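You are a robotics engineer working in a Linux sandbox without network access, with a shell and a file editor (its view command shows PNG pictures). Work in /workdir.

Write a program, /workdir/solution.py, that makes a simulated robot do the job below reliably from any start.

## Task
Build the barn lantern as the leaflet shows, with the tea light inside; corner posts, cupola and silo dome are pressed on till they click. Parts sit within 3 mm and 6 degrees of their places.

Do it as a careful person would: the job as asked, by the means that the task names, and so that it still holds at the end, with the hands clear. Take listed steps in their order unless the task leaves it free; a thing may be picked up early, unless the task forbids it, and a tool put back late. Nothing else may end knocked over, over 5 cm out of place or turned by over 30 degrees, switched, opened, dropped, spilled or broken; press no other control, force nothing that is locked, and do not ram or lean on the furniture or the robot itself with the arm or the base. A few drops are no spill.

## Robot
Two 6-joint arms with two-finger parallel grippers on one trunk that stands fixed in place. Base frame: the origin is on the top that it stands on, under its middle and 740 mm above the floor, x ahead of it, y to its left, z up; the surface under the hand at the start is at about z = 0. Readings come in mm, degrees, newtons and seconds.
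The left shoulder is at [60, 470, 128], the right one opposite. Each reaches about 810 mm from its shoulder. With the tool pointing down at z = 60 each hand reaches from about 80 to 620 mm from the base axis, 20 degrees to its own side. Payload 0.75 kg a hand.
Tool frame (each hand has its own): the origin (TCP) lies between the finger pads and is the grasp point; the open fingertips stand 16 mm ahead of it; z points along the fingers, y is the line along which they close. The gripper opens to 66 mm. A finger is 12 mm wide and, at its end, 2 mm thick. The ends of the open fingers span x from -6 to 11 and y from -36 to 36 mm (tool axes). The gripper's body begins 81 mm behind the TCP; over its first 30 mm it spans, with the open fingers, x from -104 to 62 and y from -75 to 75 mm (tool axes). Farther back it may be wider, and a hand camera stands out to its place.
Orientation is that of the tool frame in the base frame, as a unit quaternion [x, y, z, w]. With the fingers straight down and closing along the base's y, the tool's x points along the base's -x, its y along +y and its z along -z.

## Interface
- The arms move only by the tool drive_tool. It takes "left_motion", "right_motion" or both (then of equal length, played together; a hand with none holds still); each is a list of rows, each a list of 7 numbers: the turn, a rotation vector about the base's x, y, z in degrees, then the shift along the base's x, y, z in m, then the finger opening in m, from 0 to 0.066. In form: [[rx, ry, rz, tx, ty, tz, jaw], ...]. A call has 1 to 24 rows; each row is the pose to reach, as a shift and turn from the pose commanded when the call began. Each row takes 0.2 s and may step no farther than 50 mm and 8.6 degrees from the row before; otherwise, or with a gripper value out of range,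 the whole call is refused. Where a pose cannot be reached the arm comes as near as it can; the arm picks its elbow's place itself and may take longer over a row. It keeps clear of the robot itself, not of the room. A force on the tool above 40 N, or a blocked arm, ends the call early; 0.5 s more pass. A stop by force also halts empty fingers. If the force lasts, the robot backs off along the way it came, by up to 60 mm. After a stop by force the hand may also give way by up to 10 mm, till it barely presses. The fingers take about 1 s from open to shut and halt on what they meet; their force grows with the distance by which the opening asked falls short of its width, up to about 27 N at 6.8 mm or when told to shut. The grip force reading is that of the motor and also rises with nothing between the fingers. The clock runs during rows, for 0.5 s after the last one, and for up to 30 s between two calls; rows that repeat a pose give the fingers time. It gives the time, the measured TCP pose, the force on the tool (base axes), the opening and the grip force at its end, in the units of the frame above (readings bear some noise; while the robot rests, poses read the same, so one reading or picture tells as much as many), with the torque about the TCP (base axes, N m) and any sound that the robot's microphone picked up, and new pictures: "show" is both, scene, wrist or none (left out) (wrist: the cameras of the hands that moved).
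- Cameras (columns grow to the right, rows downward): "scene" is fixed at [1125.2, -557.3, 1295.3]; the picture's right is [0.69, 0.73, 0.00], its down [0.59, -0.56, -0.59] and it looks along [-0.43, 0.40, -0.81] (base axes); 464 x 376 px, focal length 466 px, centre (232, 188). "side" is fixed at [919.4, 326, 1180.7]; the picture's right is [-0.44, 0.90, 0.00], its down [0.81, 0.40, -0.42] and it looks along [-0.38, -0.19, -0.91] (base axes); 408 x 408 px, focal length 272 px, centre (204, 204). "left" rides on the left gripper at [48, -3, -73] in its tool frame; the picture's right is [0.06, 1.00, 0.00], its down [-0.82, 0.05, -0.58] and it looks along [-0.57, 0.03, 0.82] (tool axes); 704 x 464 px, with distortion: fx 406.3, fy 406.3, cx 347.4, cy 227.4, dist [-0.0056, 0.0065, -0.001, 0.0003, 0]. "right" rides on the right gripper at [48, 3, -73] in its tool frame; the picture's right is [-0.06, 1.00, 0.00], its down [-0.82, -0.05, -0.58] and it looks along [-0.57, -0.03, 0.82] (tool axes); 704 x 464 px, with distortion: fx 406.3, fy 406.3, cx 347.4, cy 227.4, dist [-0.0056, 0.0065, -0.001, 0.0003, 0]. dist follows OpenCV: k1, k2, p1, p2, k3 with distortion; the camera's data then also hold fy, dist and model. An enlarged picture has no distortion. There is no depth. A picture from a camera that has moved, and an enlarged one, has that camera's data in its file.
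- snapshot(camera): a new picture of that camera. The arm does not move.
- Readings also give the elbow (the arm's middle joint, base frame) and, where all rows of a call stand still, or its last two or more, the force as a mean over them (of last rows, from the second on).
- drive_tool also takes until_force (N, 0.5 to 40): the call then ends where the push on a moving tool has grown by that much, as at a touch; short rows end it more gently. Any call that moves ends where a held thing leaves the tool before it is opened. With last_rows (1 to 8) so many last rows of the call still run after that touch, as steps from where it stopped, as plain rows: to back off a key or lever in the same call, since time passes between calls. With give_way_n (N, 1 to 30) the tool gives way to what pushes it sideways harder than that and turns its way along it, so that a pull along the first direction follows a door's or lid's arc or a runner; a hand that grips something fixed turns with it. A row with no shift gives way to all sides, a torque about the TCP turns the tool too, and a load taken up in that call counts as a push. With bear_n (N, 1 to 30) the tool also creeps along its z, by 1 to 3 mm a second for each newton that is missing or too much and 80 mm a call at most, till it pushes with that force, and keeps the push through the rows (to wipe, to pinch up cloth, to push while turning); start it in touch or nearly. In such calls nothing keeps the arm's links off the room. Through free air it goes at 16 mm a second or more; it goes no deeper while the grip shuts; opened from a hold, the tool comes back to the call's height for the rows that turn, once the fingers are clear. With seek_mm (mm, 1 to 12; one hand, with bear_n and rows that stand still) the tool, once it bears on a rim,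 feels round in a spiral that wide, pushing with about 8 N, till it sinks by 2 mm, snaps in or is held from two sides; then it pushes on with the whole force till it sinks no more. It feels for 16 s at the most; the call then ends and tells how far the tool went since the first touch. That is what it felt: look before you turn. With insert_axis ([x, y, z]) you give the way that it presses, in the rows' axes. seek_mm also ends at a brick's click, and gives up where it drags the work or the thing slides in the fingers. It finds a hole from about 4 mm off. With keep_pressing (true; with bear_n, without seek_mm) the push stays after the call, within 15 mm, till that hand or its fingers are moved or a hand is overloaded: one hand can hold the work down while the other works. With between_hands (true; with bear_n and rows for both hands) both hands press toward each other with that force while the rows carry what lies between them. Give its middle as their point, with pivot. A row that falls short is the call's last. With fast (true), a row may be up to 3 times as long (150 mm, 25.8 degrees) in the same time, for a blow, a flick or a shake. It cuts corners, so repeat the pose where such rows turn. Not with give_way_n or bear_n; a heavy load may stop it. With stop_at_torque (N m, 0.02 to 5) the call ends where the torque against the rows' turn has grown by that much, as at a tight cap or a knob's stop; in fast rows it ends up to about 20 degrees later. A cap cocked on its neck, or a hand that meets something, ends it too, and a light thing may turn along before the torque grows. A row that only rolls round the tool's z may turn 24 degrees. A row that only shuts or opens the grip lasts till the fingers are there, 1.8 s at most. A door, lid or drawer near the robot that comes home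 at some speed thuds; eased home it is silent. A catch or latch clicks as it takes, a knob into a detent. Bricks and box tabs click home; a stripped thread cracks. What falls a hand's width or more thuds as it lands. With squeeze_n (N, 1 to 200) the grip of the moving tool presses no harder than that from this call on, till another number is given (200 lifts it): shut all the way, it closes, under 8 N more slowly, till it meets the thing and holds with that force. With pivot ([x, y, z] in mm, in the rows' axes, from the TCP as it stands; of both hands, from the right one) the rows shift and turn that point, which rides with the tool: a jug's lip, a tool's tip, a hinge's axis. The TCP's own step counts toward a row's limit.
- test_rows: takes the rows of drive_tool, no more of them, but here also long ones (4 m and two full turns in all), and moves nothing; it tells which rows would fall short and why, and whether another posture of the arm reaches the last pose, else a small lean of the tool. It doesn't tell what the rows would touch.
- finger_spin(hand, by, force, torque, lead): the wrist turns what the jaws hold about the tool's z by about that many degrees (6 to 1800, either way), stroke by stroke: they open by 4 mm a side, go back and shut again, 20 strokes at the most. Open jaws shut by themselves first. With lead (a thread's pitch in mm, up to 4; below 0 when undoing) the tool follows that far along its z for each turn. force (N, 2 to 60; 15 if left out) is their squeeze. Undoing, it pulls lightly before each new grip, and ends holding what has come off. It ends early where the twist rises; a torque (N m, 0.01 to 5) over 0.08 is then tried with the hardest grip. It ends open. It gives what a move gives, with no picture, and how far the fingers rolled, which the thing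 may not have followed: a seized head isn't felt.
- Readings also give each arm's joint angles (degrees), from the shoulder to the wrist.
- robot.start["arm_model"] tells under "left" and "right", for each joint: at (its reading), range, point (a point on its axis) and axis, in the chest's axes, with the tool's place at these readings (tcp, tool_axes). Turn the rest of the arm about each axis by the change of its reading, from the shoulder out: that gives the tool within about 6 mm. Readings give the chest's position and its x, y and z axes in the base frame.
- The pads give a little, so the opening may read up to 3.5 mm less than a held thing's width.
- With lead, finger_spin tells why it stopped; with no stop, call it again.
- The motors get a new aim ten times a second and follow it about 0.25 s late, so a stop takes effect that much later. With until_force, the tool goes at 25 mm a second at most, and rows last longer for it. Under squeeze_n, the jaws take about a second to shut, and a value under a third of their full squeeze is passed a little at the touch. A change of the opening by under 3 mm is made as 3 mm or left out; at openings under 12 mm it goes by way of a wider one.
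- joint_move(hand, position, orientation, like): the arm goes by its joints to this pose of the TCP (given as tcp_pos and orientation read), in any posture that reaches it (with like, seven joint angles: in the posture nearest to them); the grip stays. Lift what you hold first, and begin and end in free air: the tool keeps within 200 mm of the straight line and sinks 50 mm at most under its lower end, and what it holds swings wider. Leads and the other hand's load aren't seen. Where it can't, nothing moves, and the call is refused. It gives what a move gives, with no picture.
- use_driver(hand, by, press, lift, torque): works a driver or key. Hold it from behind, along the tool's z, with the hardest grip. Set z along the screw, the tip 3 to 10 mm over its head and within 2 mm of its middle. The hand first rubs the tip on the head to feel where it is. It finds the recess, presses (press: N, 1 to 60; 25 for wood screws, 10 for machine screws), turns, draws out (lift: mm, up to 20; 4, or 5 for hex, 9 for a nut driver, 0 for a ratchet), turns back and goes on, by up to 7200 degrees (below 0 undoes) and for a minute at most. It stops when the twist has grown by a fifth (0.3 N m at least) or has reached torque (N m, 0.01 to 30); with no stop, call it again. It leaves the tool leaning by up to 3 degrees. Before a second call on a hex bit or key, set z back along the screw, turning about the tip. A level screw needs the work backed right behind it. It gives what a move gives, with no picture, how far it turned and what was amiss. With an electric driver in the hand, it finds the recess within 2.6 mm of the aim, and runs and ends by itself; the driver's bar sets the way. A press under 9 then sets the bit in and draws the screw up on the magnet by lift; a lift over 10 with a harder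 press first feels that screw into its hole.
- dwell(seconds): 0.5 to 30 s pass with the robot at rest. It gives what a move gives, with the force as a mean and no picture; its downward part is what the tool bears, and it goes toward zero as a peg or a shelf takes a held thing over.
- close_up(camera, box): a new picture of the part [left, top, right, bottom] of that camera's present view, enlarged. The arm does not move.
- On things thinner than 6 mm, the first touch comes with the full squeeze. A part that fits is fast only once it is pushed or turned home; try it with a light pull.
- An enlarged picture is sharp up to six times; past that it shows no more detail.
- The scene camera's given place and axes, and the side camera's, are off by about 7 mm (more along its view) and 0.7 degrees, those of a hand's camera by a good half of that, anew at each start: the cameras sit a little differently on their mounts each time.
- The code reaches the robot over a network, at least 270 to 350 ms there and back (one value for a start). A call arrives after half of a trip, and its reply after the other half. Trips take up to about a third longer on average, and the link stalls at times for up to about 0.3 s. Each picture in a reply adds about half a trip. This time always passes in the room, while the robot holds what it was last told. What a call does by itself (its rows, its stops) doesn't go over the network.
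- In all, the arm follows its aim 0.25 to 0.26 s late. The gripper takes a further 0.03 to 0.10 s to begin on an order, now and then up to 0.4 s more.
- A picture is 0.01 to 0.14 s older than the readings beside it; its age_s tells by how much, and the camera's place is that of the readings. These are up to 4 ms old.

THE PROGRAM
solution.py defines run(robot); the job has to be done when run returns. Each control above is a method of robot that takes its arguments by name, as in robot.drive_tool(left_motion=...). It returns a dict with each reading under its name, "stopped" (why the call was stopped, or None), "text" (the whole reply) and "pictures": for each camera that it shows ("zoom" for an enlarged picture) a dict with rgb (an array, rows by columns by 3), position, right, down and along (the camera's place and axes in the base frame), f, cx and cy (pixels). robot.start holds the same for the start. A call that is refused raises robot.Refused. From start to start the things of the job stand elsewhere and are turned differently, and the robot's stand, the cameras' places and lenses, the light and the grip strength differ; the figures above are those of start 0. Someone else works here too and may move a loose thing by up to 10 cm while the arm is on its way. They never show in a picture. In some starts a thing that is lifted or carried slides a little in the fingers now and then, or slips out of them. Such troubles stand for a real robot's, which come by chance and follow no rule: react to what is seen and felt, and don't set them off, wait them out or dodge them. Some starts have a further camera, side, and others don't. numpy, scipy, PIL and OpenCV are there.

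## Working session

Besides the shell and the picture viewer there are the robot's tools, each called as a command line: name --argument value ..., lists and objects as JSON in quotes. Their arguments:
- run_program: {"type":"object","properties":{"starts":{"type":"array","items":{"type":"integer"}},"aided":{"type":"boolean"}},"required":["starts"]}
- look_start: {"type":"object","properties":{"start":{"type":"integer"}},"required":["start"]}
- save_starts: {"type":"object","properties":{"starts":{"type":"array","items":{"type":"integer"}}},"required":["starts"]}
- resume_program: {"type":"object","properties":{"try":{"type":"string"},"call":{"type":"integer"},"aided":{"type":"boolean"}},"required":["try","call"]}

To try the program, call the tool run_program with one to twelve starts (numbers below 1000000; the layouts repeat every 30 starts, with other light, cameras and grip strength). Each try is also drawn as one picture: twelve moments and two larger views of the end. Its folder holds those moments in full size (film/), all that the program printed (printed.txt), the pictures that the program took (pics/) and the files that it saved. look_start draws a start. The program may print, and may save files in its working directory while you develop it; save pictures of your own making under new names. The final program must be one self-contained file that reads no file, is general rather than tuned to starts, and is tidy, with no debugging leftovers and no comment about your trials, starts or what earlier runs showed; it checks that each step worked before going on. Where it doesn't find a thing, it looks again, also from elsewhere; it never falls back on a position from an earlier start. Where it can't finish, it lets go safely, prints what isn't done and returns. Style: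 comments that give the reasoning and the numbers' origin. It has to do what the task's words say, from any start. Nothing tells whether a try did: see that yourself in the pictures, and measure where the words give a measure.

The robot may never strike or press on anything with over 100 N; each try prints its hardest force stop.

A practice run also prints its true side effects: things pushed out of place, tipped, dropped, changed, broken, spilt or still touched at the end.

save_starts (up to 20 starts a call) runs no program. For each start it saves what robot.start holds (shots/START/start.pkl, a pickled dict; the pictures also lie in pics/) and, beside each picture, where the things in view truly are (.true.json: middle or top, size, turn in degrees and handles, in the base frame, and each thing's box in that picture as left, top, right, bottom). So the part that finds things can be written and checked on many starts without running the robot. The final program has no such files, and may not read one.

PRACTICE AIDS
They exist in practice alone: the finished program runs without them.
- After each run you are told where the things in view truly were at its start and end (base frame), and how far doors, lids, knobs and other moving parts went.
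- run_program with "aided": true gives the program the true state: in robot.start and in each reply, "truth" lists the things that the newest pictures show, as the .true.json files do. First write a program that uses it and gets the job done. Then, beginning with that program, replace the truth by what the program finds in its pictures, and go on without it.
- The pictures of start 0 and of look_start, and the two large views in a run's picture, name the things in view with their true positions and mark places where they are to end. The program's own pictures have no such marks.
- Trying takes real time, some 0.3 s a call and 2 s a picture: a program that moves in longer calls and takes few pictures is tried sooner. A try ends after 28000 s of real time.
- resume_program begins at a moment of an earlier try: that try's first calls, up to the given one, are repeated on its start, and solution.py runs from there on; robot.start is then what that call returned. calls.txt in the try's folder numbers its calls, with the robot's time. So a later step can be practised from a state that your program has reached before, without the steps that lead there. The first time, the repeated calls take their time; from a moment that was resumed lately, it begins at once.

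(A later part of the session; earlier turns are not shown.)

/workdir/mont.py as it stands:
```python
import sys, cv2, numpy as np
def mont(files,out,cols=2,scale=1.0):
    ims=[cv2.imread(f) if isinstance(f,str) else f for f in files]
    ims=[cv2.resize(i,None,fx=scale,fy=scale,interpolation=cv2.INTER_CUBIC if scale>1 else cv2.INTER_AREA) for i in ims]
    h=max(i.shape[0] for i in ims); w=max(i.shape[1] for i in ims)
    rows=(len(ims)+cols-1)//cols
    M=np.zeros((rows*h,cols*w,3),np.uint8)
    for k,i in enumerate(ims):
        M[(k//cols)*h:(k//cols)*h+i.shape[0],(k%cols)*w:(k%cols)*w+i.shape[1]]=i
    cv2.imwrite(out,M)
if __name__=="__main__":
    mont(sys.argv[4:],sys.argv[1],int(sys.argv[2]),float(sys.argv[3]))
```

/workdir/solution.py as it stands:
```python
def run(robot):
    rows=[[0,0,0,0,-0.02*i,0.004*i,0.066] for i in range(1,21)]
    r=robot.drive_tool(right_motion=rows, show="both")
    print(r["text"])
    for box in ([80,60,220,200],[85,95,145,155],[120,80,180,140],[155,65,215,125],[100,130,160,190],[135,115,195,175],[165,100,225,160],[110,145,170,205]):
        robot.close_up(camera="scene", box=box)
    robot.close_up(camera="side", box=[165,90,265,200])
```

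View /workdir/tmp/a.png

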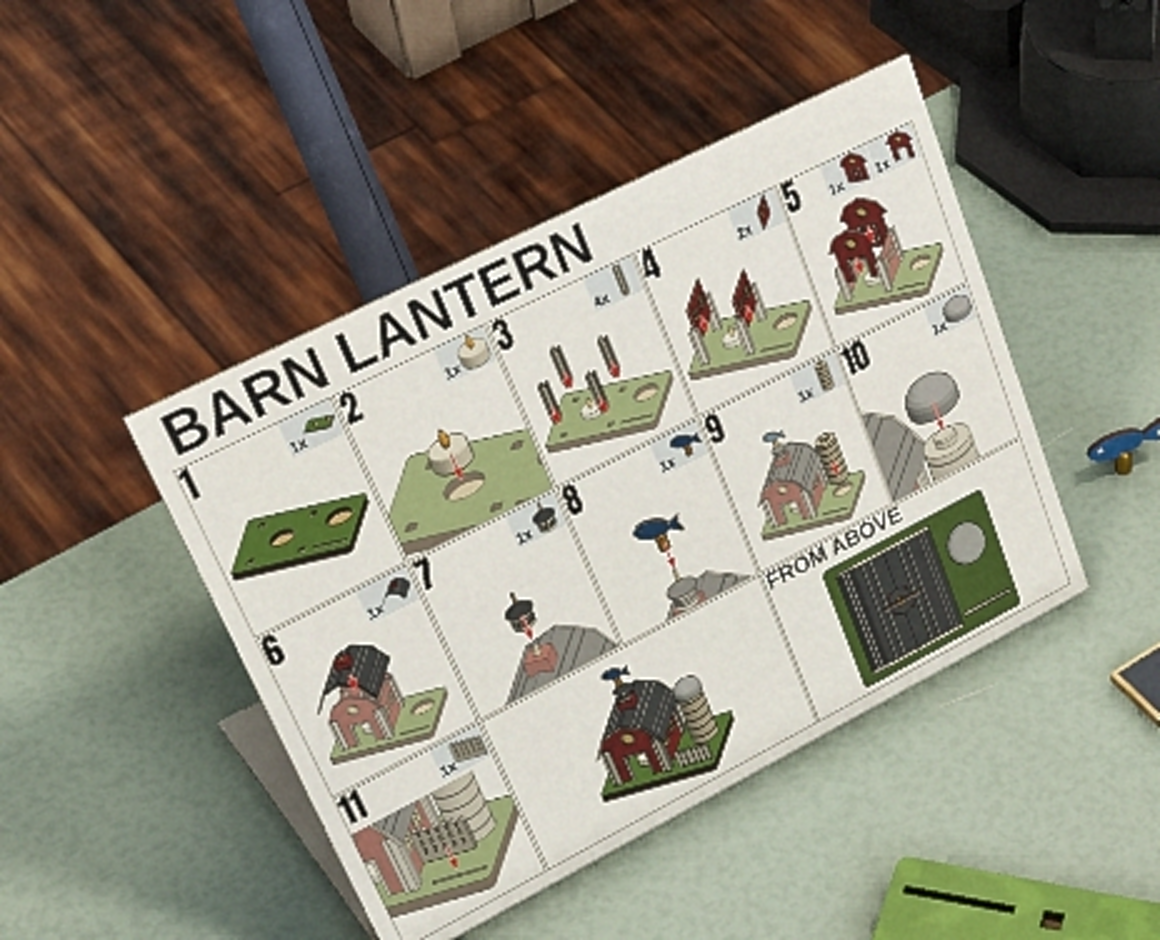

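View /workdir/tmp/b.png

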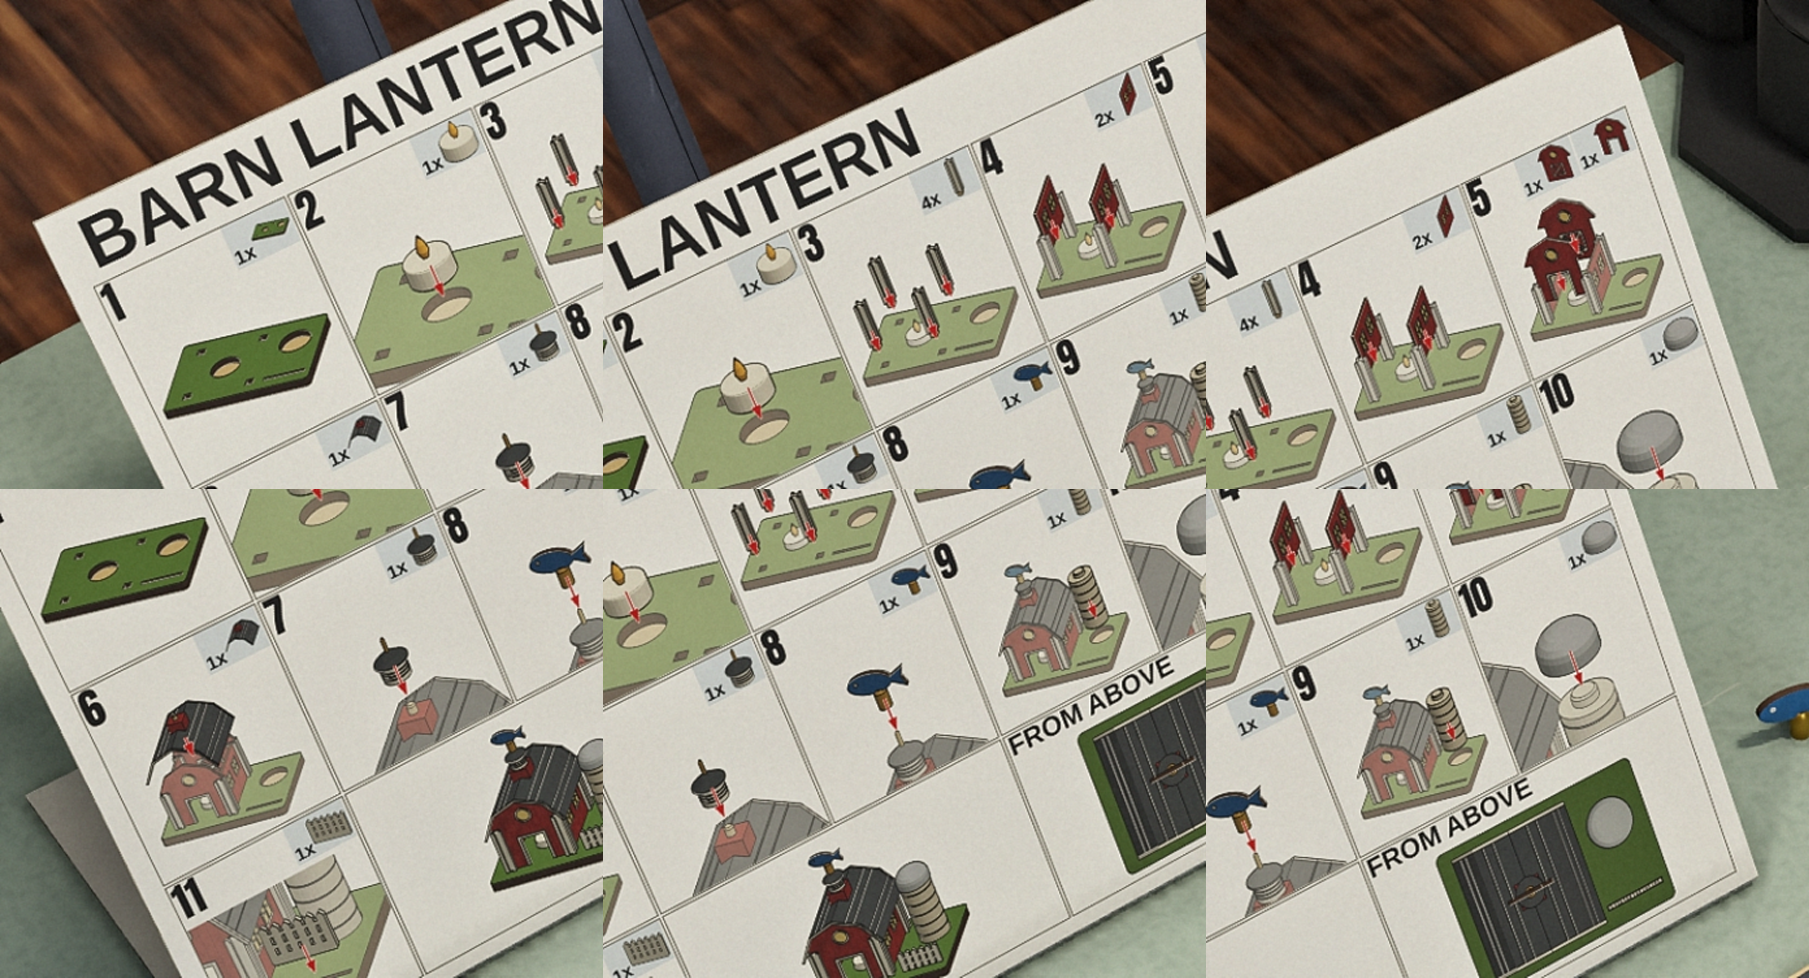

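```bash
cd /workdir; mkdir -p dev
cat > dev/x0.py <<'E'
import numpy as np, pickle, time
from scipy.spatial.transform import Rotation as Rot
def unit(v):
    v=np.asarray(v,float); return v/np.linalg.norm(v)
def toolR(az,tilt,roll=0):
    """tool z leans by tilt toward azimuth az; roll 0: camera on the near side"""
    R=Rot.from_euler('z',az,degrees=True)*Rot.from_euler('y',180-tilt,degrees=True)*Rot.from_euler('z',roll,degrees=True)
    return R.as_matrix()
class X:
    def __init__(s,robot):
        s.r=robot; s.last=robot.start; s.log=[]; s.n=0
        s.cmd={h:s.pose(h) for h in ('left','right')}
        s.jaw={h:s.last[h+'_finger_gap'] for h in ('left','right')}
        s.rec('start',robot.start)
    def rec(s,what,r,**k):
        d={a:b for a,b in r.items() if a not in('pictures',)}
        d['pics']={c:{a:b for a,b in p.items() if a!='rgb'} for c,p in r.get('pictures',{}).items()}
        d['what']=what; d['n']=s.n; d['cmd']={h:(p.copy(),R.copy()) for h,(p,R) in s.cmd.items()}; d.update(k); d['wall']=time.time()
        s.log.append(d); s.n+=1
        if 'left_tcp_pos' in r: s.last=r
        return r
    def save(s): pickle.dump(s.log,open('log.pkl','wb'))
    def pose(s,h):
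        return np.array(s.last[h+'_tcp_pos'],float),Rot.from_quat(s.last[h+'_orientation']).as_matrix()
    def go(s,h,p=None,R=None,jaw=None,step=30,turn=6,hold=1,show='none',**k):
        p0,R0=s.cmd[h]
        p=p0 if p is None else np.asarray(p,float); R=R0 if R is None else R
        if jaw is not None: s.jaw[h]=jaw
        rv=Rot.from_matrix(R@R0.T).as_rotvec(degrees=True); d=p-p0
        n=int(max(1,np.ceil(np.linalg.norm(d)/step),np.ceil(np.linalg.norm(rv)/turn)))
        fr=[(i+1)/n for i in range(n)]+[1]*hold
        done=0
        while fr:
            ch,fr=fr[:24],fr[24:]
            rows=[[*(rv*(f-done)),*(d*(f-done)/1000),s.jaw[h]/1000] for f in ch]
            done=ch[-1]
            s.cmd[h]=(p0+d*done,Rot.from_rotvec(rv*done,degrees=True).as_matrix()@R0)
            r=s.rec('go',s.r.drive_tool(**{h+'_motion':[[float(x) for x in w] for w in rows]},show=show if not fr else 'none',**k),hand=h)
            if r['stopped']: print('STOP',r['stopped']); break
        return r
    def snap(s,c): return s.rec('snap',s.r.snapshot(camera=c),cam=c)
    def zoom(s,c,box): return s.rec('zoom',s.r.close_up(camera=c,box=[int(b) for b in box]),cam=c,box=box)
    def truth(s,name):
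        T=s.r.start['truth']
        if isinstance(T,dict): T=T.get('things',T)
        return [t for t in T if t['name']==name]
    def camto(s,h,target,dist,az,elev,show='wrist',jaw=None):
        """camera looks at target along azimuth az, elev degrees below horizontal; target in the upper middle"""
        tilt=90-elev-20
        R=toolR(az,tilt)
        d=np.array([np.cos(np.radians(az))*np.cos(np.radians(elev)),np.sin(np.radians(az))*np.cos(np.radians(elev)),-np.sin(np.radians(elev))])
        p=np.asarray(target,float)-d*dist-R@np.array([48,0,-73.])
        return s.go(h,p,R,show=show,jaw=jaw)
    def zoomat(s,c,P,half):
        r=s.last if c in s.last.get('pictures',{}) else s.r.start
        pc=r['pictures'][c]; v=np.asarray(P,float)-pc['position']
        z=v@pc['along']; u=pc['cx']+pc['f']*(v@pc['right'])/z; w=pc['cy']+pc['f']*(v@pc['down'])/z
        H,W=pc['rgb'].shape[:2]; hh=half*pc['f']/z; hw=hh*W/H
        u=np.clip(u,hw,W-hw); w=np.clip(w,hh,H-hh)
        return s.zoom(c,[u-hw,w-hh,u+hw,w+hh])
E
cat > dev/e1.py <<'E'
def run(robot):
    x=X(robot)
    print(type(robot.start['truth']), str(robot.start['truth'])[:300])
    # gripper shape: right hand in front, seen by the left camera and the fixed cameras
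    x.go('right',[430,-150,330],toolR(0,0))
    x.go('left',[430,500,330],toolR(0,0))
    x.go('left',[430,200,400],toolR(-90,60),show='both')
    x.zoom('left',[200,0,504,200])
    x.go('right',None,toolR(90,0)); x.snap('left')
    x.go('right',None,toolR(90,0),jaw=0,hold=6); x.snap('left'); x.snap('right')
    x.go('right',None,toolR(180,0),jaw=30); x.snap('left'); x.snap('right')
    x.save()
E
cat dev/x0.py dev/e1.py > solution.py
```

```text
(no output)
```

run_program --starts '[0]' --aided true

```text
start 0: the program ran to its end; ended at 23 s after 12 calls; force stops 0; side effects: none; picture: runs/004_start0/film.png
truly, at the start (base frame, mm): barn yard base middle [508.0, -4.0, 7.0], turned -146.0 degrees; led tea light middle [560.0, -379.0, 27.0], turned 129.0 degrees; barn side wall middle [524.0, -236.0, 40.0], turned 102.0 degrees; barn side wall middle [556.0, 210.0, 40.0], turned 85.0 degrees; barn door wall middle [510.0, -368.0, 60.0], turned 102.0 degrees; barn rear wall middle [527.0, 339.0, 60.0], turned 85.0 degrees; barn roof middle [408.0, -307.0, 43.0], turned 15.0 degrees; fish weather vane middle [267.0, 270.0, 15.0], turned 72.0 degrees; barn silo middle [482.0, 319.0, 58.0], turned -81.0 degrees; picket fence middle [481.0, 211.0, 28.0], turned 85.0 degrees; barn corner post middle [625.0, -379.0, 45.0], turned 102.0 degrees; barn corner post middle [639.0, 364.0, 45.0], turned 85.0 degrees; barn corner post middle [614.0, -325.0, 45.0], turned 102.0 degrees; barn corner post middle [635.0, 309.0, 45.0], turned 85.0 degrees; barn cupola middle [363.0, 321.0, 14.0], turned 133.0 degrees; silo dome middle [652.0, 208.0, 20.0], turned -89.0 degrees
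truly, at the end (base frame, mm): barn yard base middle [508.0, -4.0, 7.0], turned -146.0 degrees; led tea light middle [560.0, -379.0, 27.0], turned 129.0 degrees; barn side wall middle [524.0, -236.0, 40.0], turned 102.0 degrees; barn side wall middle [556.0, 210.0, 40.0], turned 85.0 degrees; barn door wall middle [510.0, -368.0, 60.0], turned 102.0 degrees; barn rear wall middle [527.0, 339.0, 60.0], turned 85.0 degrees; barn roof middle [408.0, -307.0, 43.0], turned 15.0 degrees; fish weather vane middle [267.0, 270.0, 15.0], turned 72.0 degrees; barn silo middle [482.0, 319.0, 58.0], turned -81.0 degrees; picket fence middle [481.0, 211.0, 28.0], turned 85.0 degrees; barn corner post middle [625.0, -379.0, 45.0], turned 102.0 degrees; barn corner post middle [639.0, 364.0, 45.0], turned 85.0 degrees; barn corner post middle [614.0, -325.0, 45.0], turned 102.0 degrees; barn corner post middle [635.0, 309.0, 45.0], turned 85.0 degrees; barn cupola middle [363.0, 321.0, 14.0], turned 133.0 degrees; silo dome middle [652.0, 208.0, 20.0], turned -89.0 degrees
<class 'list'> [{'name': 'barn yard base', 'centre': [508.0, -4.0, 7.0], 'size': [196.0, 136.0, 14.0], 'yaw': -146.0, 'tilt': 0, 'foot_top_z': [0.0, 15.0]}, {'name': 'led tea light', 'centre': [560.0, -379.0, 27.0], 'size': [38.0, 38.0, 37.0], 'yaw': 129.0, 'tilt': 0, 'foot_top_z': [8.0, 45.0]}, {'name': 'barn sid
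```

```bash
cd /workdir; ls runs/004_start0 runs/004_start0/pics; cd runs/004_start0/pics; python3 /workdir/mont.py /workdir/tmp/a.png 2 1 003_left.png 006_left.png 008_left.png 011_left.png 009_right.png 012_right.png 2>&1 | tail -1
```

```text
runs/004_start0:
calls.txt
film
film.png
log.pkl
pics
printed.txt
solution.py

runs/004_start0/pics:
000_left.json
000_left.png
000_right.json
000_right.png
000_scene.json
000_scene.png
000_side.json
000_side.png
003_left.json
003_left.png
003_scene.json
003_scene.png
004_zoom.json
004_zoom.png
006_left.json
006_left.png
009_left.json
009_left.png
010_right.json
010_right.png
012_left.json
012_left.png
014_right.json
014_right.png
```

```bash
cd /workdir; cd runs/004_start0/pics; cat ../calls.txt; python3 /workdir/mont.py /workdir/tmp/a.png 2 1 003_left.png 006_left.png 009_left.png 012_left.png 010_right.png 014_right.png
```

```text
1 1.5 s drive_tool
2 4.4 s drive_tool
3 9.0 s drive_tool
4 9.7 s close_up
5 13.5 s drive_tool
6 13.9 s snapshot
7 17.2 s drive_tool
8 17.5 s snapshot
9 18.0 s snapshot
10 22.0 s drive_tool
11 22.4 s snapshot
12 22.9 s snapshot
```

View /workdir/tmp/a.png

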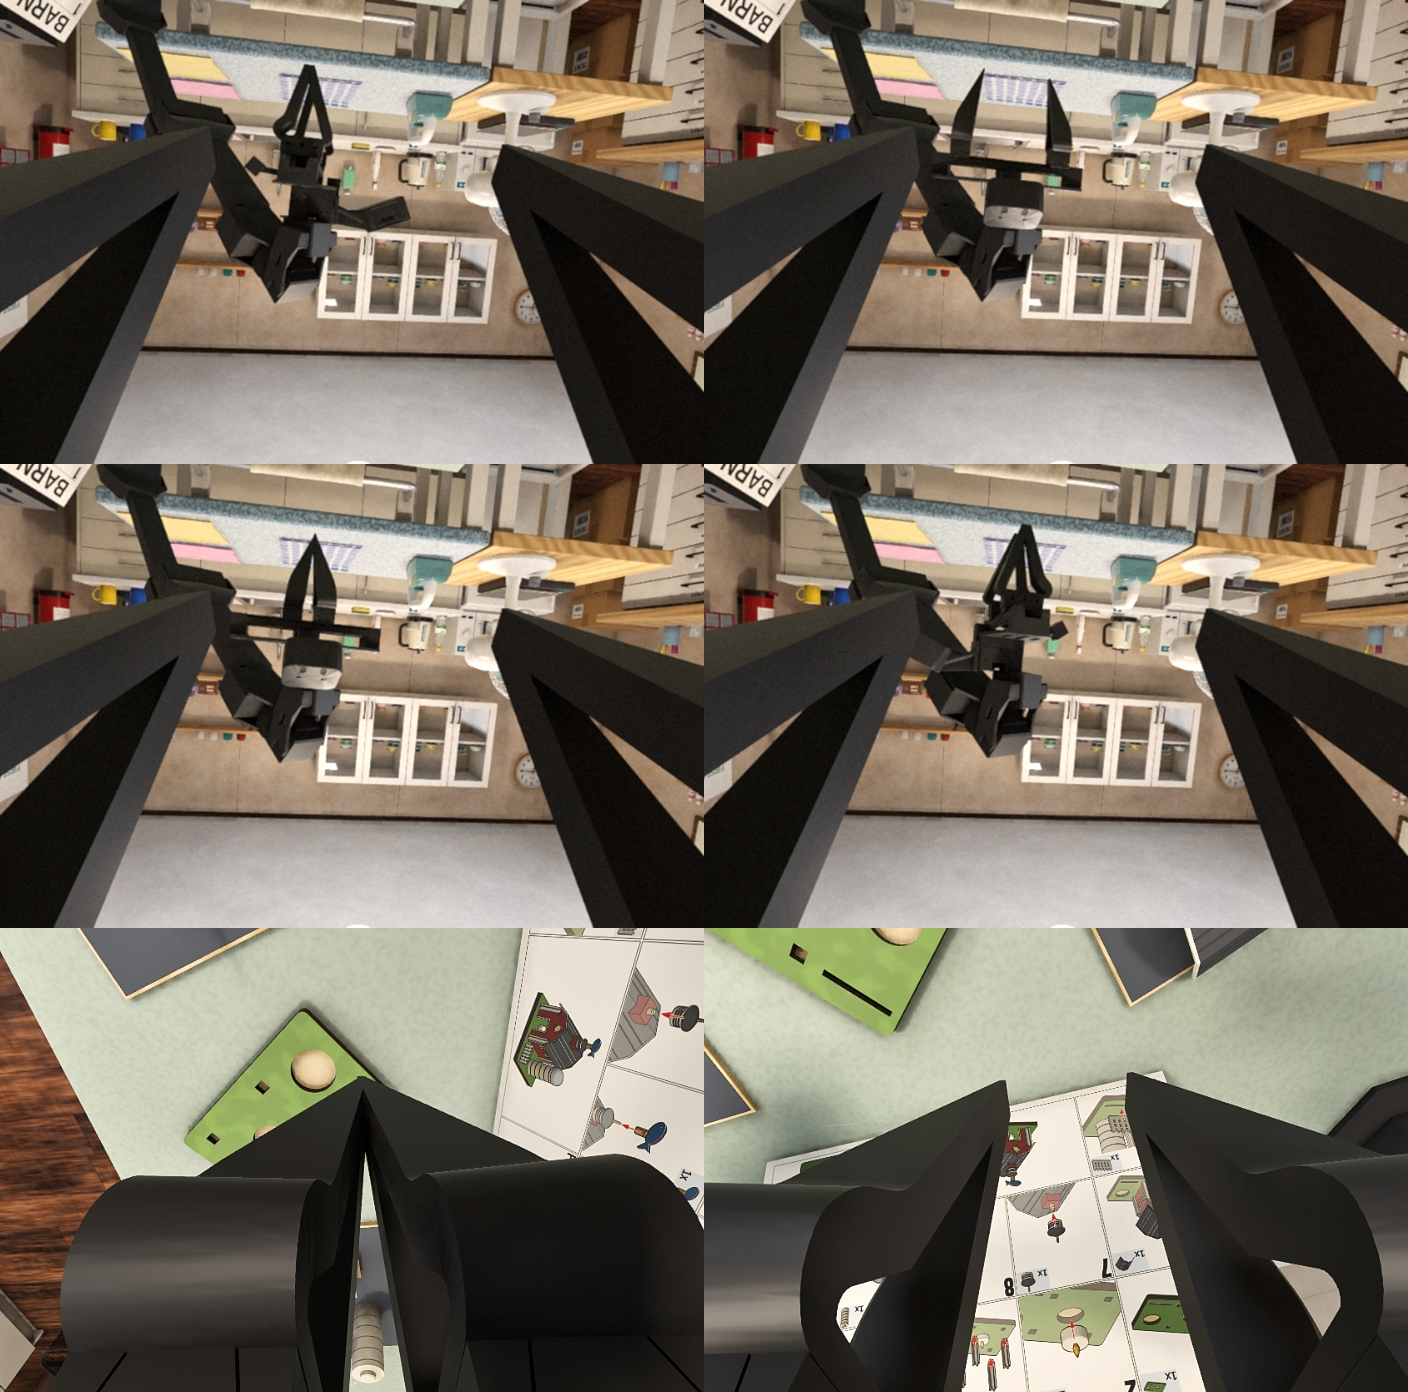

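```bash
cd /workdir; cat > dev/e2.py <<'E'
def run(robot):
    x=X(robot)
    def look(h,P,dist,az,el,items,up=False):
        r=x.camto(h,P,dist,az,el)
        print(h,np.round(x.cmd[h][0]),r[h+'_tcp_pos'],r[h+'_joint angles'])
        for Q,half in items: x.zoomat(h,Q,half)
    c=lambda n,i=0: np.array(x.truth(n)[i]['centre'])
    posts=[np.array(t['centre']) for t in x.truth('barn corner post')]
    pr=[p for p in posts if p[1]<0]; pl=[p for p in posts if p[1]>0]
    sw=[np.array(t['centre']) for t in x.truth('barn side wall')]
    swr=[p for p in sw if p[1]<0][0]; swl=[p for p in sw if p[1]>0][0]
    x.go('right',[350,-200,300])
    B=c('barn yard base')
    look('right',B,330,45,70,[(B,110)])
    look('right',c('barn roof'),330,20,85,[(c('barn roof'),85)])
    look('right',c('barn roof'),330,20,50,[(c('barn roof'),85)])
    look('right',c('barn door wall'),330,10,45,[(c('barn door wall'),70),(swr,50)])
    look('right',pr[0]+[0,25,0],300,15,65,[(pr[0],50),(pr[1]+[0,0,30],25),(c('led tea light'),30)])
    look('right',pr[0]+[0,25,0],300,75,45,[(pr[0],50),(c('led tea light'),30)])
    x.go('right',[320,-450,300],toolR(0,0))
    x.go('left',[320,450,300],toolR(0,0))
    look('left',c('barn cupola'),260,-30,80,[(c('barn cupola'),25),(c('fish weather vane'),30)])
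    look('left',c('barn cupola'),260,-60,50,[(c('barn cupola'),25),(c('fish weather vane'),30)])
    look('left',c('barn silo'),330,-20,50,[(c('barn silo'),70),(c('picket fence'),35),(swl,50),(c('barn rear wall'),70)])
    look('left',c('silo dome'),330,-30,50,[(c('silo dome'),30),(pl[0],50)])
    x.save()
E
cat dev/x0.py dev/e2.py > solution.py
```

```text
(no output)
```

run_program --starts '[0]' --aided true

```text
start 0: the program ran to its end; ended at 45 s after 33 calls; force stops 0; side effects: none; picture: runs/005_start0/film.png
truly, at the start (base frame, mm): barn yard base middle [508.0, -4.0, 7.0], turned -146.0 degrees; led tea light middle [560.0, -379.0, 27.0], turned 129.0 degrees; barn side wall middle [524.0, -236.0, 40.0], turned 102.0 degrees; barn side wall middle [556.0, 210.0, 40.0], turned 85.0 degrees; barn door wall middle [510.0, -368.0, 60.0], turned 102.0 degrees; barn rear wall middle [527.0, 339.0, 60.0], turned 85.0 degrees; barn roof middle [408.0, -307.0, 43.0], turned 15.0 degrees; fish weather vane middle [267.0, 270.0, 15.0], turned 72.0 degrees; barn silo middle [482.0, 319.0, 58.0], turned -81.0 degrees; picket fence middle [481.0, 211.0, 28.0], turned 85.0 degrees; barn corner post middle [625.0, -379.0, 45.0], turned 102.0 degrees; barn corner post middle [639.0, 364.0, 45.0], turned 85.0 degrees; barn corner post middle [614.0, -325.0, 45.0], turned 102.0 degrees; barn corner post middle [635.0, 309.0, 45.0], turned 85.0 degrees; barn cupola middle [363.0, 321.0, 14.0], turned 133.0 degrees; silo dome middle [652.0, 208.0, 20.0], turned -89.0 degrees
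truly, at the end (base frame, mm): barn yard base middle [508.0, -4.0, 7.0], turned -146.0 degrees; led tea light middle [560.0, -379.0, 27.0], turned 129.0 degrees; barn side wall middle [524.0, -236.0, 40.0], turned 102.0 degrees; barn side wall middle [556.0, 210.0, 40.0], turned 85.0 degrees; barn door wall middle [510.0, -368.0, 60.0], turned 102.0 degrees; barn rear wall middle [527.0, 339.0, 60.0], turned 85.0 degrees; barn roof middle [408.0, -307.0, 43.0], turned 15.0 degrees; fish weather vane middle [267.0, 270.0, 15.0], turned 72.0 degrees; barn silo middle [482.0, 319.0, 58.0], turned -81.0 degrees; picket fence middle [481.0, 211.0, 28.0], turned 85.0 degrees; barn corner post middle [625.0, -379.0, 45.0], turned 102.0 degrees; barn corner post middle [639.0, 364.0, 45.0], turned 85.0 degrees; barn corner post middle [614.0, -325.0, 45.0], turned 102.0 degrees; barn corner post middle [635.0, 309.0, 45.0], turned 85.0 degrees; barn cupola middle [363.0, 321.0, 14.0], turned 133.0 degrees; silo dome middle [652.0, 208.0, 20.0], turned -89.0 degrees
right [462. -50. 244.] [414.1, -118.1, 267.2] [44.6, 42.8, 0.0, 15.1, 0.7, 122.8, 20.2]
right [ 407. -307.  289.] [360.3, -371.2, 312.9] [18.1, 4.3, 0.0, 69.8, 0.1, 121.6, 17.5]
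right [ 275. -356.  244.] [223.8, -423.2, 274.9] [12.1, -48.0, 0.0, 120.6, 3.3, 87.9, 12.0]
right [ 353. -396.  247.] [300.1, -462.5, 272.6] [-3.5, -37.4, 0.0, 117.3, 6.6, 76.8, 5.3]
right [ 555. -373.  248.] [502.7, -443.1, 273.0] [2.7, 15.6, 0.0, 60.7, 1.8, 99.7, 8.0]
right [ 589. -487.  211.] [537.2, -553.0, 234.8] [-20.0, 28.1, 0.0, 52.2, 25.8, 102.5, -69.9]
left [354. 326. 190.] [351.2, 329.5, 193.3] [26.5, 0.4, 0.0, 96.9, -1.2, 93.2, -2.8]
left [314. 405. 161.] [314.2, 403.9, 164.4] [1.8, -24.7, 0.0, 128.9, 18.5, 65.9, -64.4]
left [349. 368. 259.] [345.4, 370.1, 257.1] [19.9, -23.5, 0.0, 110.0, -1.0, 73.6, 0.3]
left [529. 279. 221.] [526.8, 282.9, 217.0] [21.0, 15.5, 0.0, 73.7, 2.2, 71.8, -8.7]
```

```bash
cd /workdir; cd runs/005_start0/pics; ls *zoom.png | tr '\n' ' '; z=($(ls *zoom.png)); python3 /workdir/mont.py /workdir/tmp/a.png 2 1 ${z[@]:10:6};python3 /workdir/mont.py /workdir/tmp/b.png 2 1 ${z[@]:16:4} ${z[@]:1:2}
```

```text
003_zoom.png 006_zoom.png 008_zoom.png 011_zoom.png 012_zoom.png 014_zoom.png 015_zoom.png 016_zoom.png 019_zoom.png 020_zoom.png 026_zoom.png 027_zoom.png 029_zoom.png 030_zoom.png 033_zoom.png 034_zoom.png 035_zoom.png 036_zoom.png 038_zoom.png 040_zoom.png 
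```

View /workdir/tmp/a.png

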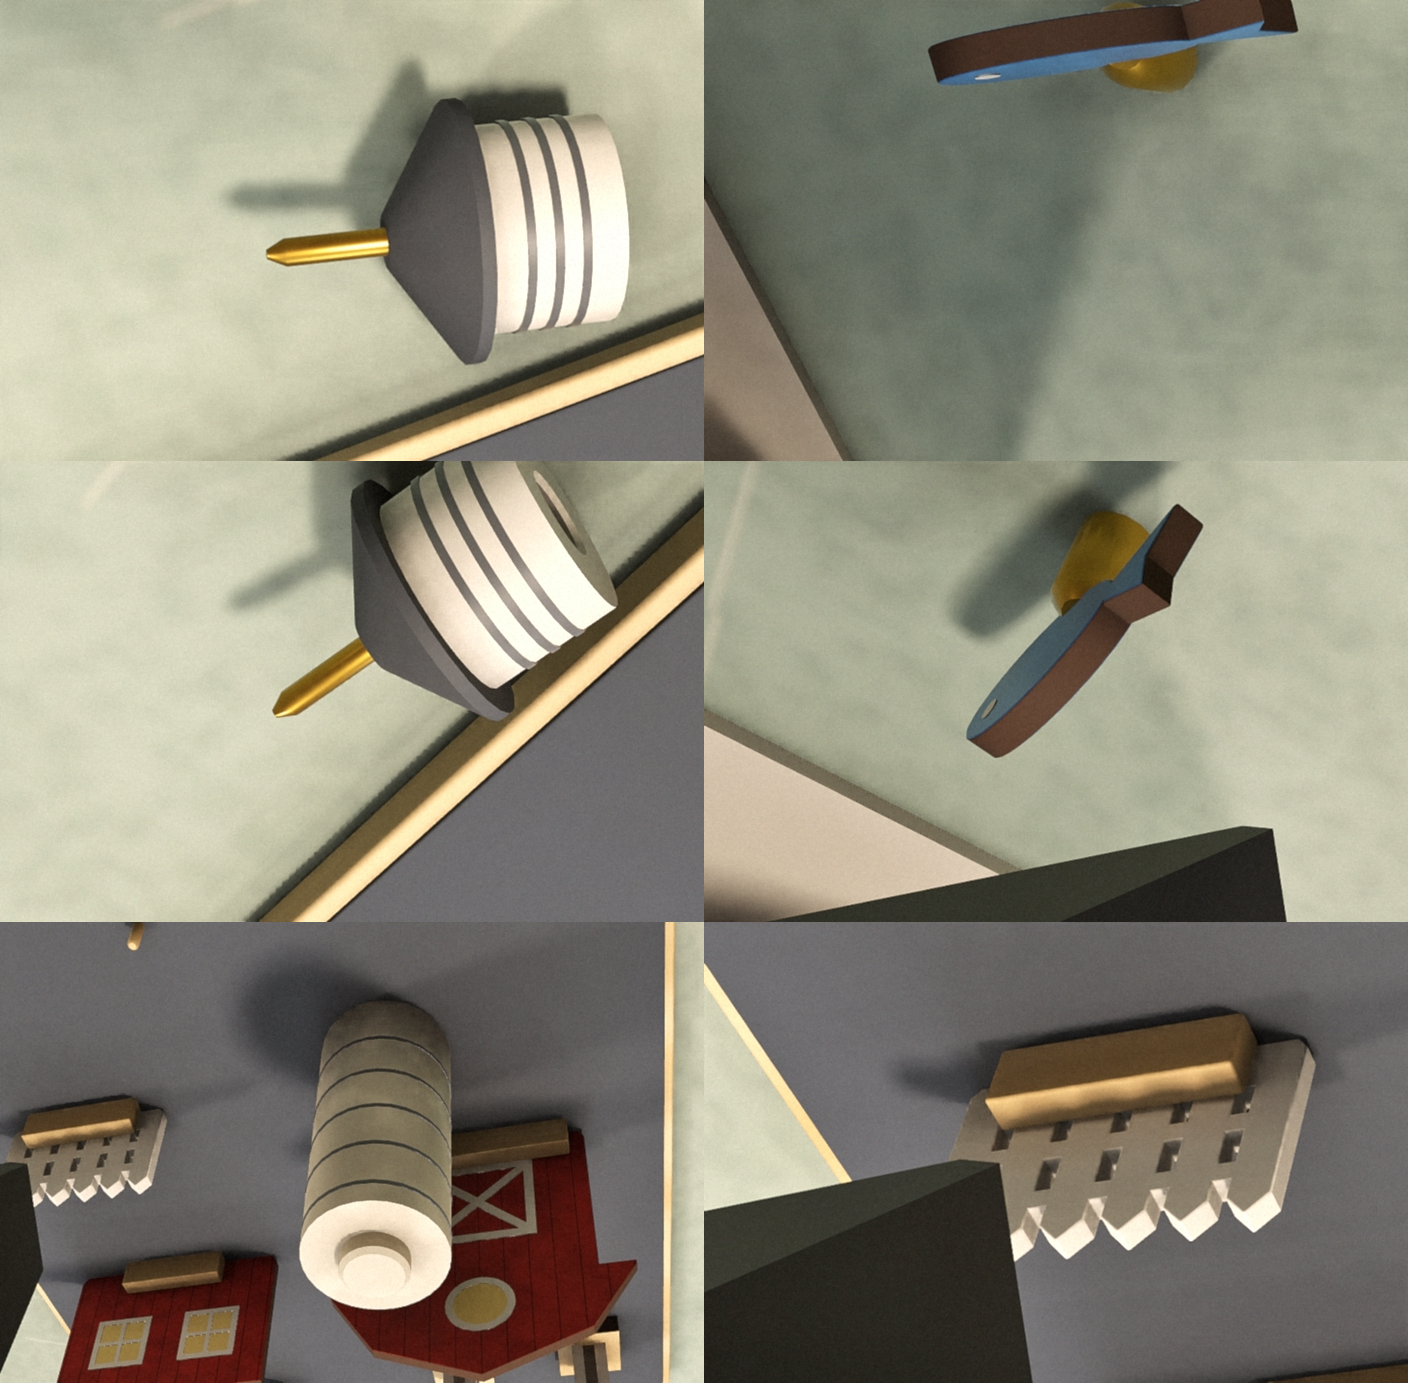

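View /workdir/tmp/b.png

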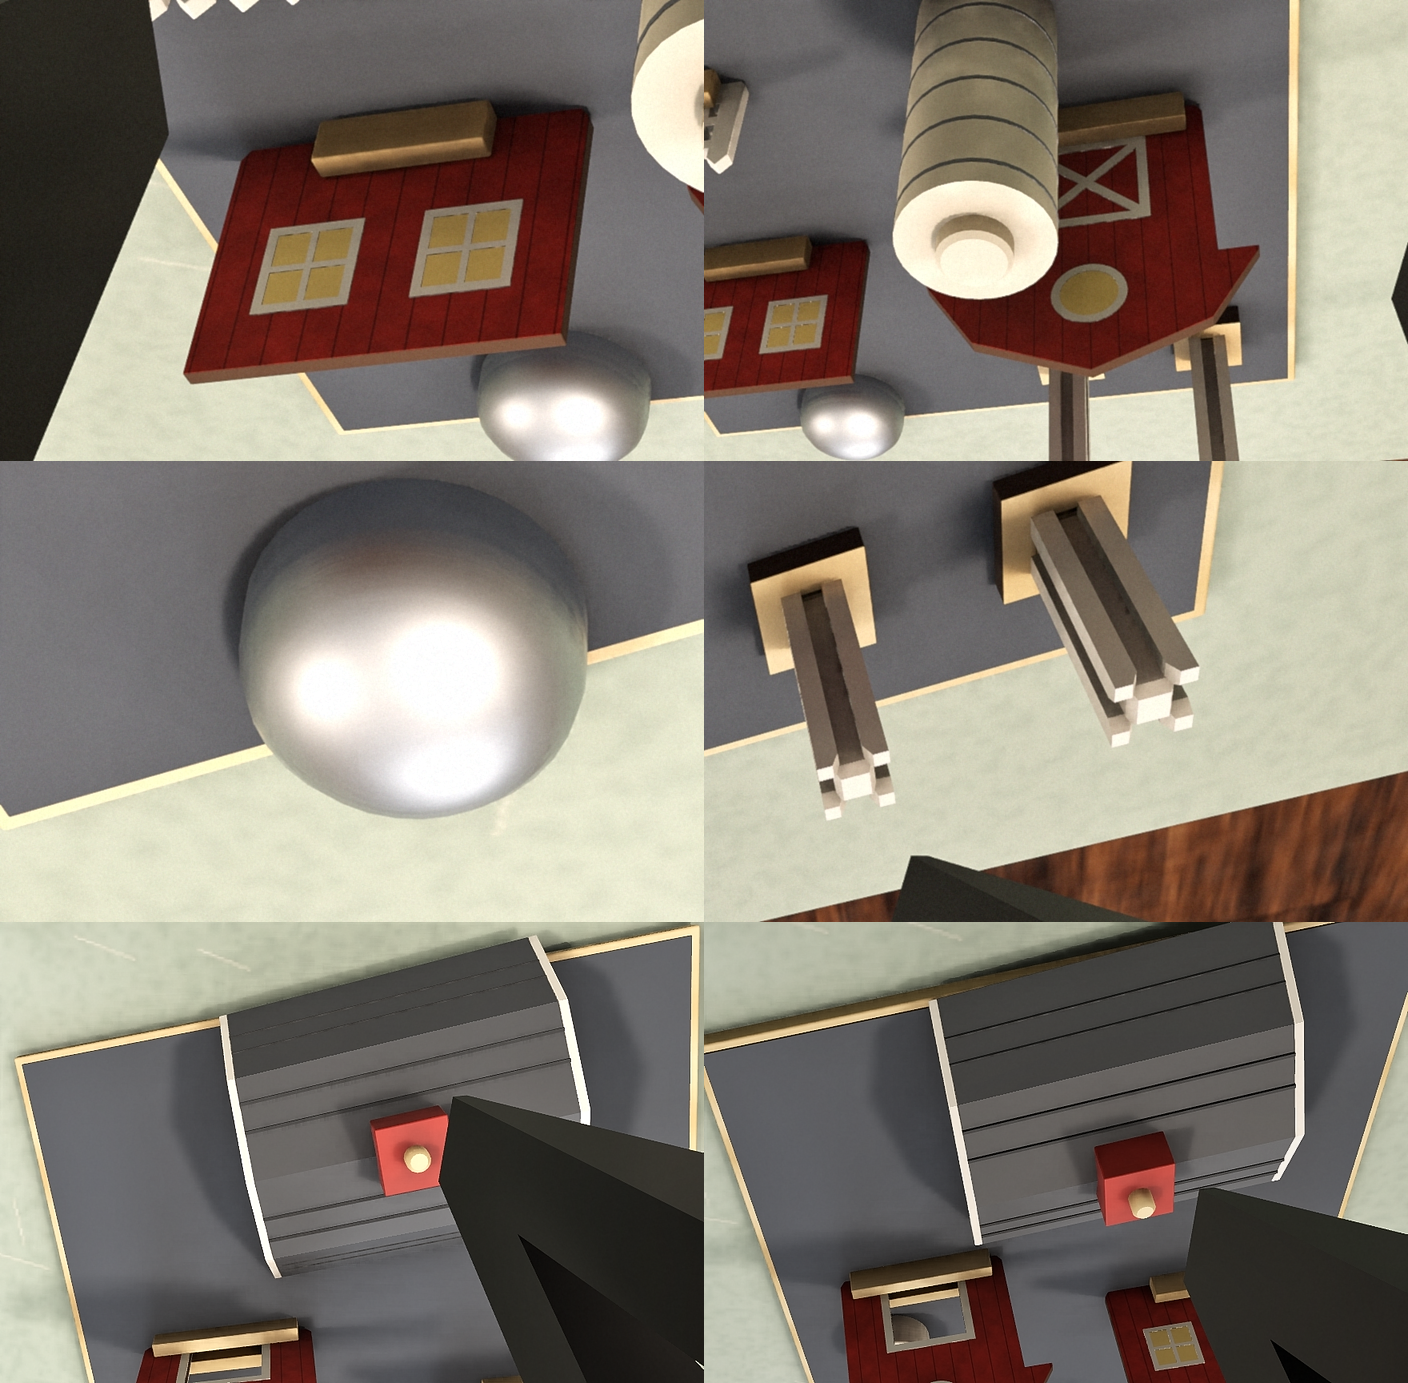

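```bash
cd /workdir; cat runs/002_start0/pics/008_zoom.json; echo; cat runs/005_start0/pics/003_zoom.json; echo; cat runs/005_start0/pics/002_right.json; echo; python3 -c "
import pickle,numpy as np
np.set_printoptions(precision=3,suppress=True,linewidth=200)
from scipy.spatial.transform import Rotation as Rot
for s in range(20):
    st=pickle.load(open(f'shots/{s}/start.pkl','rb'))
    P=st['pictures']; o=[]
    for h in ('left','right'):
        R=Rot.from_quat(st[h+'_orientation']).as_matrix(); p=np.array(st[h+'_tcp_pos']); c=P[h]
        o+=[np.round(R.T@(c['position']-p)),np.round(R.T@c['along'],2),c['f'],c['rgb'].shape[:2]]
    print(s,*o[:4],o[4],o[6],'dist',P['left'].get('dist',np.zeros(2))[:2],'scene',P['scene']['position'].round(),P['scene']['f'],P['scene']['rgb'].shape[:2],'side' in P)
    print('     ',st['left_tcp_pos'],st['right_tcp_pos'],st['chest position'],st['arm_model']['left']['point'][0], st['left_finger_gap'])
"
python3 mont.py tmp/a.png 5 0.8 shots/{1,2,3,4,5,6,7,8,9,10,11,12,13,14,16}/pics/000_scene.png
```

```text
{"position": [1125.2, -557.3, 1295.3], "right": [0.6885, 0.7252, 0.0], "down": [0.5874, -0.5576, -0.5865], "along": [-0.4254, 0.4038, -0.8099], "f": 2501.2, "cx": 291.1, "cy": 69.8, "age_s": 0.099}
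{"position": [372.1, -135.5, 341.9], "right": [-0.3644, 0.9312, 0.0044], "down": [0.7702, 0.2988, 0.5636], "along": [0.5235, 0.2088, -0.8261], "f": 785.9, "cx": 201.6, "cy": 323.6, "age_s": 0.042}
{"position": [372.2, -135.4, 341.3], "right": [-0.364, 0.9314, 0.0038], "down": [0.771, 0.2991, 0.5624], "along": [0.5226, 0.2076, -0.8269], "f": 406.3, "cx": 347.4, "cy": 227.4, "fy": 406.3, "dist": [-0.0056, 0.0065, -0.001, 0.0003, 0], "model": "radial", "age_s": 0.038}
0 [ 48.  -2. -73.] [-0.57  0.03  0.82] 406.3 (464, 704) [ 46.   2. -74.] 406.3 dist [-0.006  0.006] scene [1125. -557. 1295.] 465.6 (376, 464) True
      [326.7, 717.1, 235.4] [317.7, -151.7, 240.7] [-0.2, 0.1, 128.1] [60.0, 470.0, -48.0] 66.0
1 [ 48.  -3. -73.] [-0.57  0.03  0.82] 406.3 (464, 704) [ 46.   2. -74.] 406.3 dist [-0.006  0.006] scene [1166. -600. 1059.] 476.5 (376, 464) True
      [329.9, 713.5, 235.2] [321.3, -721.8, 200.5] [0.0, 0.0, 128.2] [60.0, 470.0, -48.0] 66.0
2 [ 48.  -2. -73.] [-0.57  0.03  0.82] 406.3 (464, 704) [ 46.   2. -74.] 406.3 dist [-0.006  0.006] scene [ 755. -700.  724.] 400.5 (376, 464) True
      [273.0, 763.0, 251.4] [344.7, -61.6, 209.8] [-0.0, 0.1, 128.0] [60.0, 470.0, -48.0] 66.1
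3 [ 48.  -3. -73.] [-0.57  0.03  0.82] 406.3 (464, 704) [ 46.   2. -73.] 406.3 dist [-0.006  0.006] scene [1003. -838.  784.] 393.0 (376, 464) True
      [293.1, 198.9, 269.7] [365.3, -666.0, 203.7] [-0.0, 0.1, 128.0] [60.0, 470.0, -48.0] 66.1
4 [ 49.  -2. -73.] [-0.57  0.03  0.82] 406.3 (464, 704) [ 46.   2. -73.] 406.3 dist [-0.006  0.006] scene [ 934.  656. 1037.] 516.5 (376, 464) True
      [335.9, 706.1, 201.2] [328.2, -125.8, 211.5] [-0.1, -0.1, 128.0] [60.0, 470.0, -48.0] 66.1
5 [ 48.  -3. -73.] [-0.57  0.03  0.82] 406.3 (464, 704) [ 46.   2. -73.] 406.3 dist [-0.006  0.006] scene [1048.  415.  976.] 395.1 (376, 464) True
      [313.4, 163.7, 250.7] [356.3, -679.3, 201.2] [0.0, -0.2, 128.1] [60.0, 470.0, -48.0] 66.1
6 [ 48.  -2. -73.] [-0.57  0.03  0.82] 406.3 (464, 704) [ 46.   2. -73.] 406.3 dist [-0.006  0.006] scene [986. 300. 780.] 400.7 (376, 464) True
      [347.3, 58.1, 210.2] [305.8, -176.2, 250.6] [0.1, 0.2, 128.1] [60.0, 470.0, -48.0] 66.0
7 [ 48.  -3. -73.] [-0.57  0.03  0.82] 406.3 (464, 704) [ 46.   2. -73.] 406.3 dist [-0.006  0.006] scene [760. 738. 797.] 428.5 (376, 464) True
      [327.8, 128.9, 211.7] [333.9, -710.0, 253.9] [-0.1, 0.1, 128.2] [60.0, 470.0, -48.0] 66.0
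8 [ 48.  -2. -73.] [-0.57  0.03  0.82] 406.3 (464, 704) [ 46.   2. -73.] 406.3 dist [-0.006  0.006] scene [1177. -559.  868.] 354.8 (376, 464) True
      [310.8, 281.1, 274.2] [387.0, -627.7, 202.8] [-0.0, -0.0, 127.7] [60.0, 470.0, -48.0] 66.1
9 [ 48.  -2. -73.] [-0.57  0.03  0.82] 406.3 (464, 704) [ 46.   2. -73.] 406.3 dist [-0.006  0.006] scene [1033.  314.  882.] 378.7 (376, 464) True
      [335.7, 109.9, 251.8] [369.8, -190.8, 211.7] [-0.1, 0.1, 128.1] [60.0, 470.0, -48.0] 66.0
10 [ 49.  -3. -73.] [-0.57  0.03  0.82] 406.3 (464, 704) [ 47.   2. -73.] 406.3 dist [-0.006  0.006] scene [1346.  701.  686.] 316.9 (376, 464) True
      [317.4, 728.0, 252.1] [318.9, -149.7, 212.0] [-0.0, -0.1, 128.1] [60.0, 470.0, -48.0] 66.1
11 [ 48.  -3. -73.] [-0.57  0.04  0.82] 406.3 (464, 704) [ 46.   2. -73.] 406.3 dist [-0.006  0.006] scene [ 951. -388.  988.] 355.6 (376, 464) True
      [312.8, 730.4, 202.1] [326.2, -131.1, 211.4] [-0.0, -0.1, 128.0] [60.0, 470.0, -48.0] 66.0
12 [ 48.  -2. -73.] [-0.57  0.03  0.82] 406.3 (464, 704) [ 46.   2. -73.] 406.3 dist [-0.006  0.006] scene [1037. -428.  819.] 419.1 (376, 464) True
      [308.3, 734.4, 199.7] [334.0, -108.2, 211.3] [-0.0, -0.0, 128.1] [60.0, 470.0, -48.0] 65.9
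13 [ 48.  -2. -73.] [-0.57  0.03  0.82] 406.3 (464, 704) [ 46.   2. -73.] 406.3 dist [-0.006  0.006] scene [1512. -864.  947.] 483.1 (376, 464) True
      [369.5, 194.2, 211.9] [361.9, -671.2, 199.5] [-0.0, 0.0, 128.0] [60.0, 470.0, -48.0] 66.0
14 [ 48.  -2. -73.] [-0.57  0.03  0.82] 406.3 (464, 704) [ 46.   2. -73.] 406.3 dist [-0.006  0.006] scene [ 953. -563.  960.] 495.1 (376, 464) True
      [351.4, 686.1, 205.5] [346.1, -233.5, 238.0] [0.1, 0.0, 128.0] [60.0, 470.0, -48.0] 66.0
15 [ 48.  -2. -73.] [-0.58  0.04  0.82] 406.3 (464, 704) [ 46.   2. -73.] 406.3 dist [-0.006  0.006] scene [ 901. -867.  768.] 417.1 (376, 464) True
      [416.2, 316.4, 235.5] [387.9, -625.3, 203.9] [0.2, -0.0, 127.9] [60.0, 470.0, -48.0] 65.9
16 [ 48.  -3. -73.] [-0.58  0.04  0.82] 406.3 (464, 704) [ 46.   2. -74.] 406.3 dist [-0.006  0.006] scene [ 1034. -1161.  1014.] 516.5 (376, 464) True
      [402.1, 306.7, 248.0] [364.2, -669.8, 239.7] [-0.1, 0.1, 128.0] [60.0, 470.0, -48.0] 66.0
17 [ 48.  -3. -73.] [-0.57  0.03  0.82] 406.3 (464, 704) [ 46.   2. -73.] 406.3 dist [-0.006  0.006] scene [ 801. -721.  806.] 462.3 (376, 464) True
      [338.7, 703.1, 203.1] [316.9, -153.3, 212.2] [-0.1, 0.1, 127.9] [60.0, 470.0, -48.0] 66.0
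18 [ 48.  -2. -73.] [-0.57  0.03  0.82] 406.3 (464, 704) [ 46.   2. -74.] 406.3 dist [-0.006  0.006] scene [1032. -394.  747.] 490.5 (376, 464) True
      [310.8, 280.7, 293.7] [347.6, -52.0, 209.9] [0.0, 0.1, 127.9] [60.0, 470.0, -48.0] 66.0
19 [ 48.  -2. -73.] [-0.57  0.03  0.82] 406.3 (464, 704) [ 46.   2. -74.] 406.3 dist [-0.006  0.006] scene [1018. -878.  772.] 389.9 (376, 464) True
      [346.3, 234.0, 212.5] [363.1, -669.5, 200.7] [-0.0, -0.1, 127.9] [60.0, 470.0, -48.0] 66.1
```

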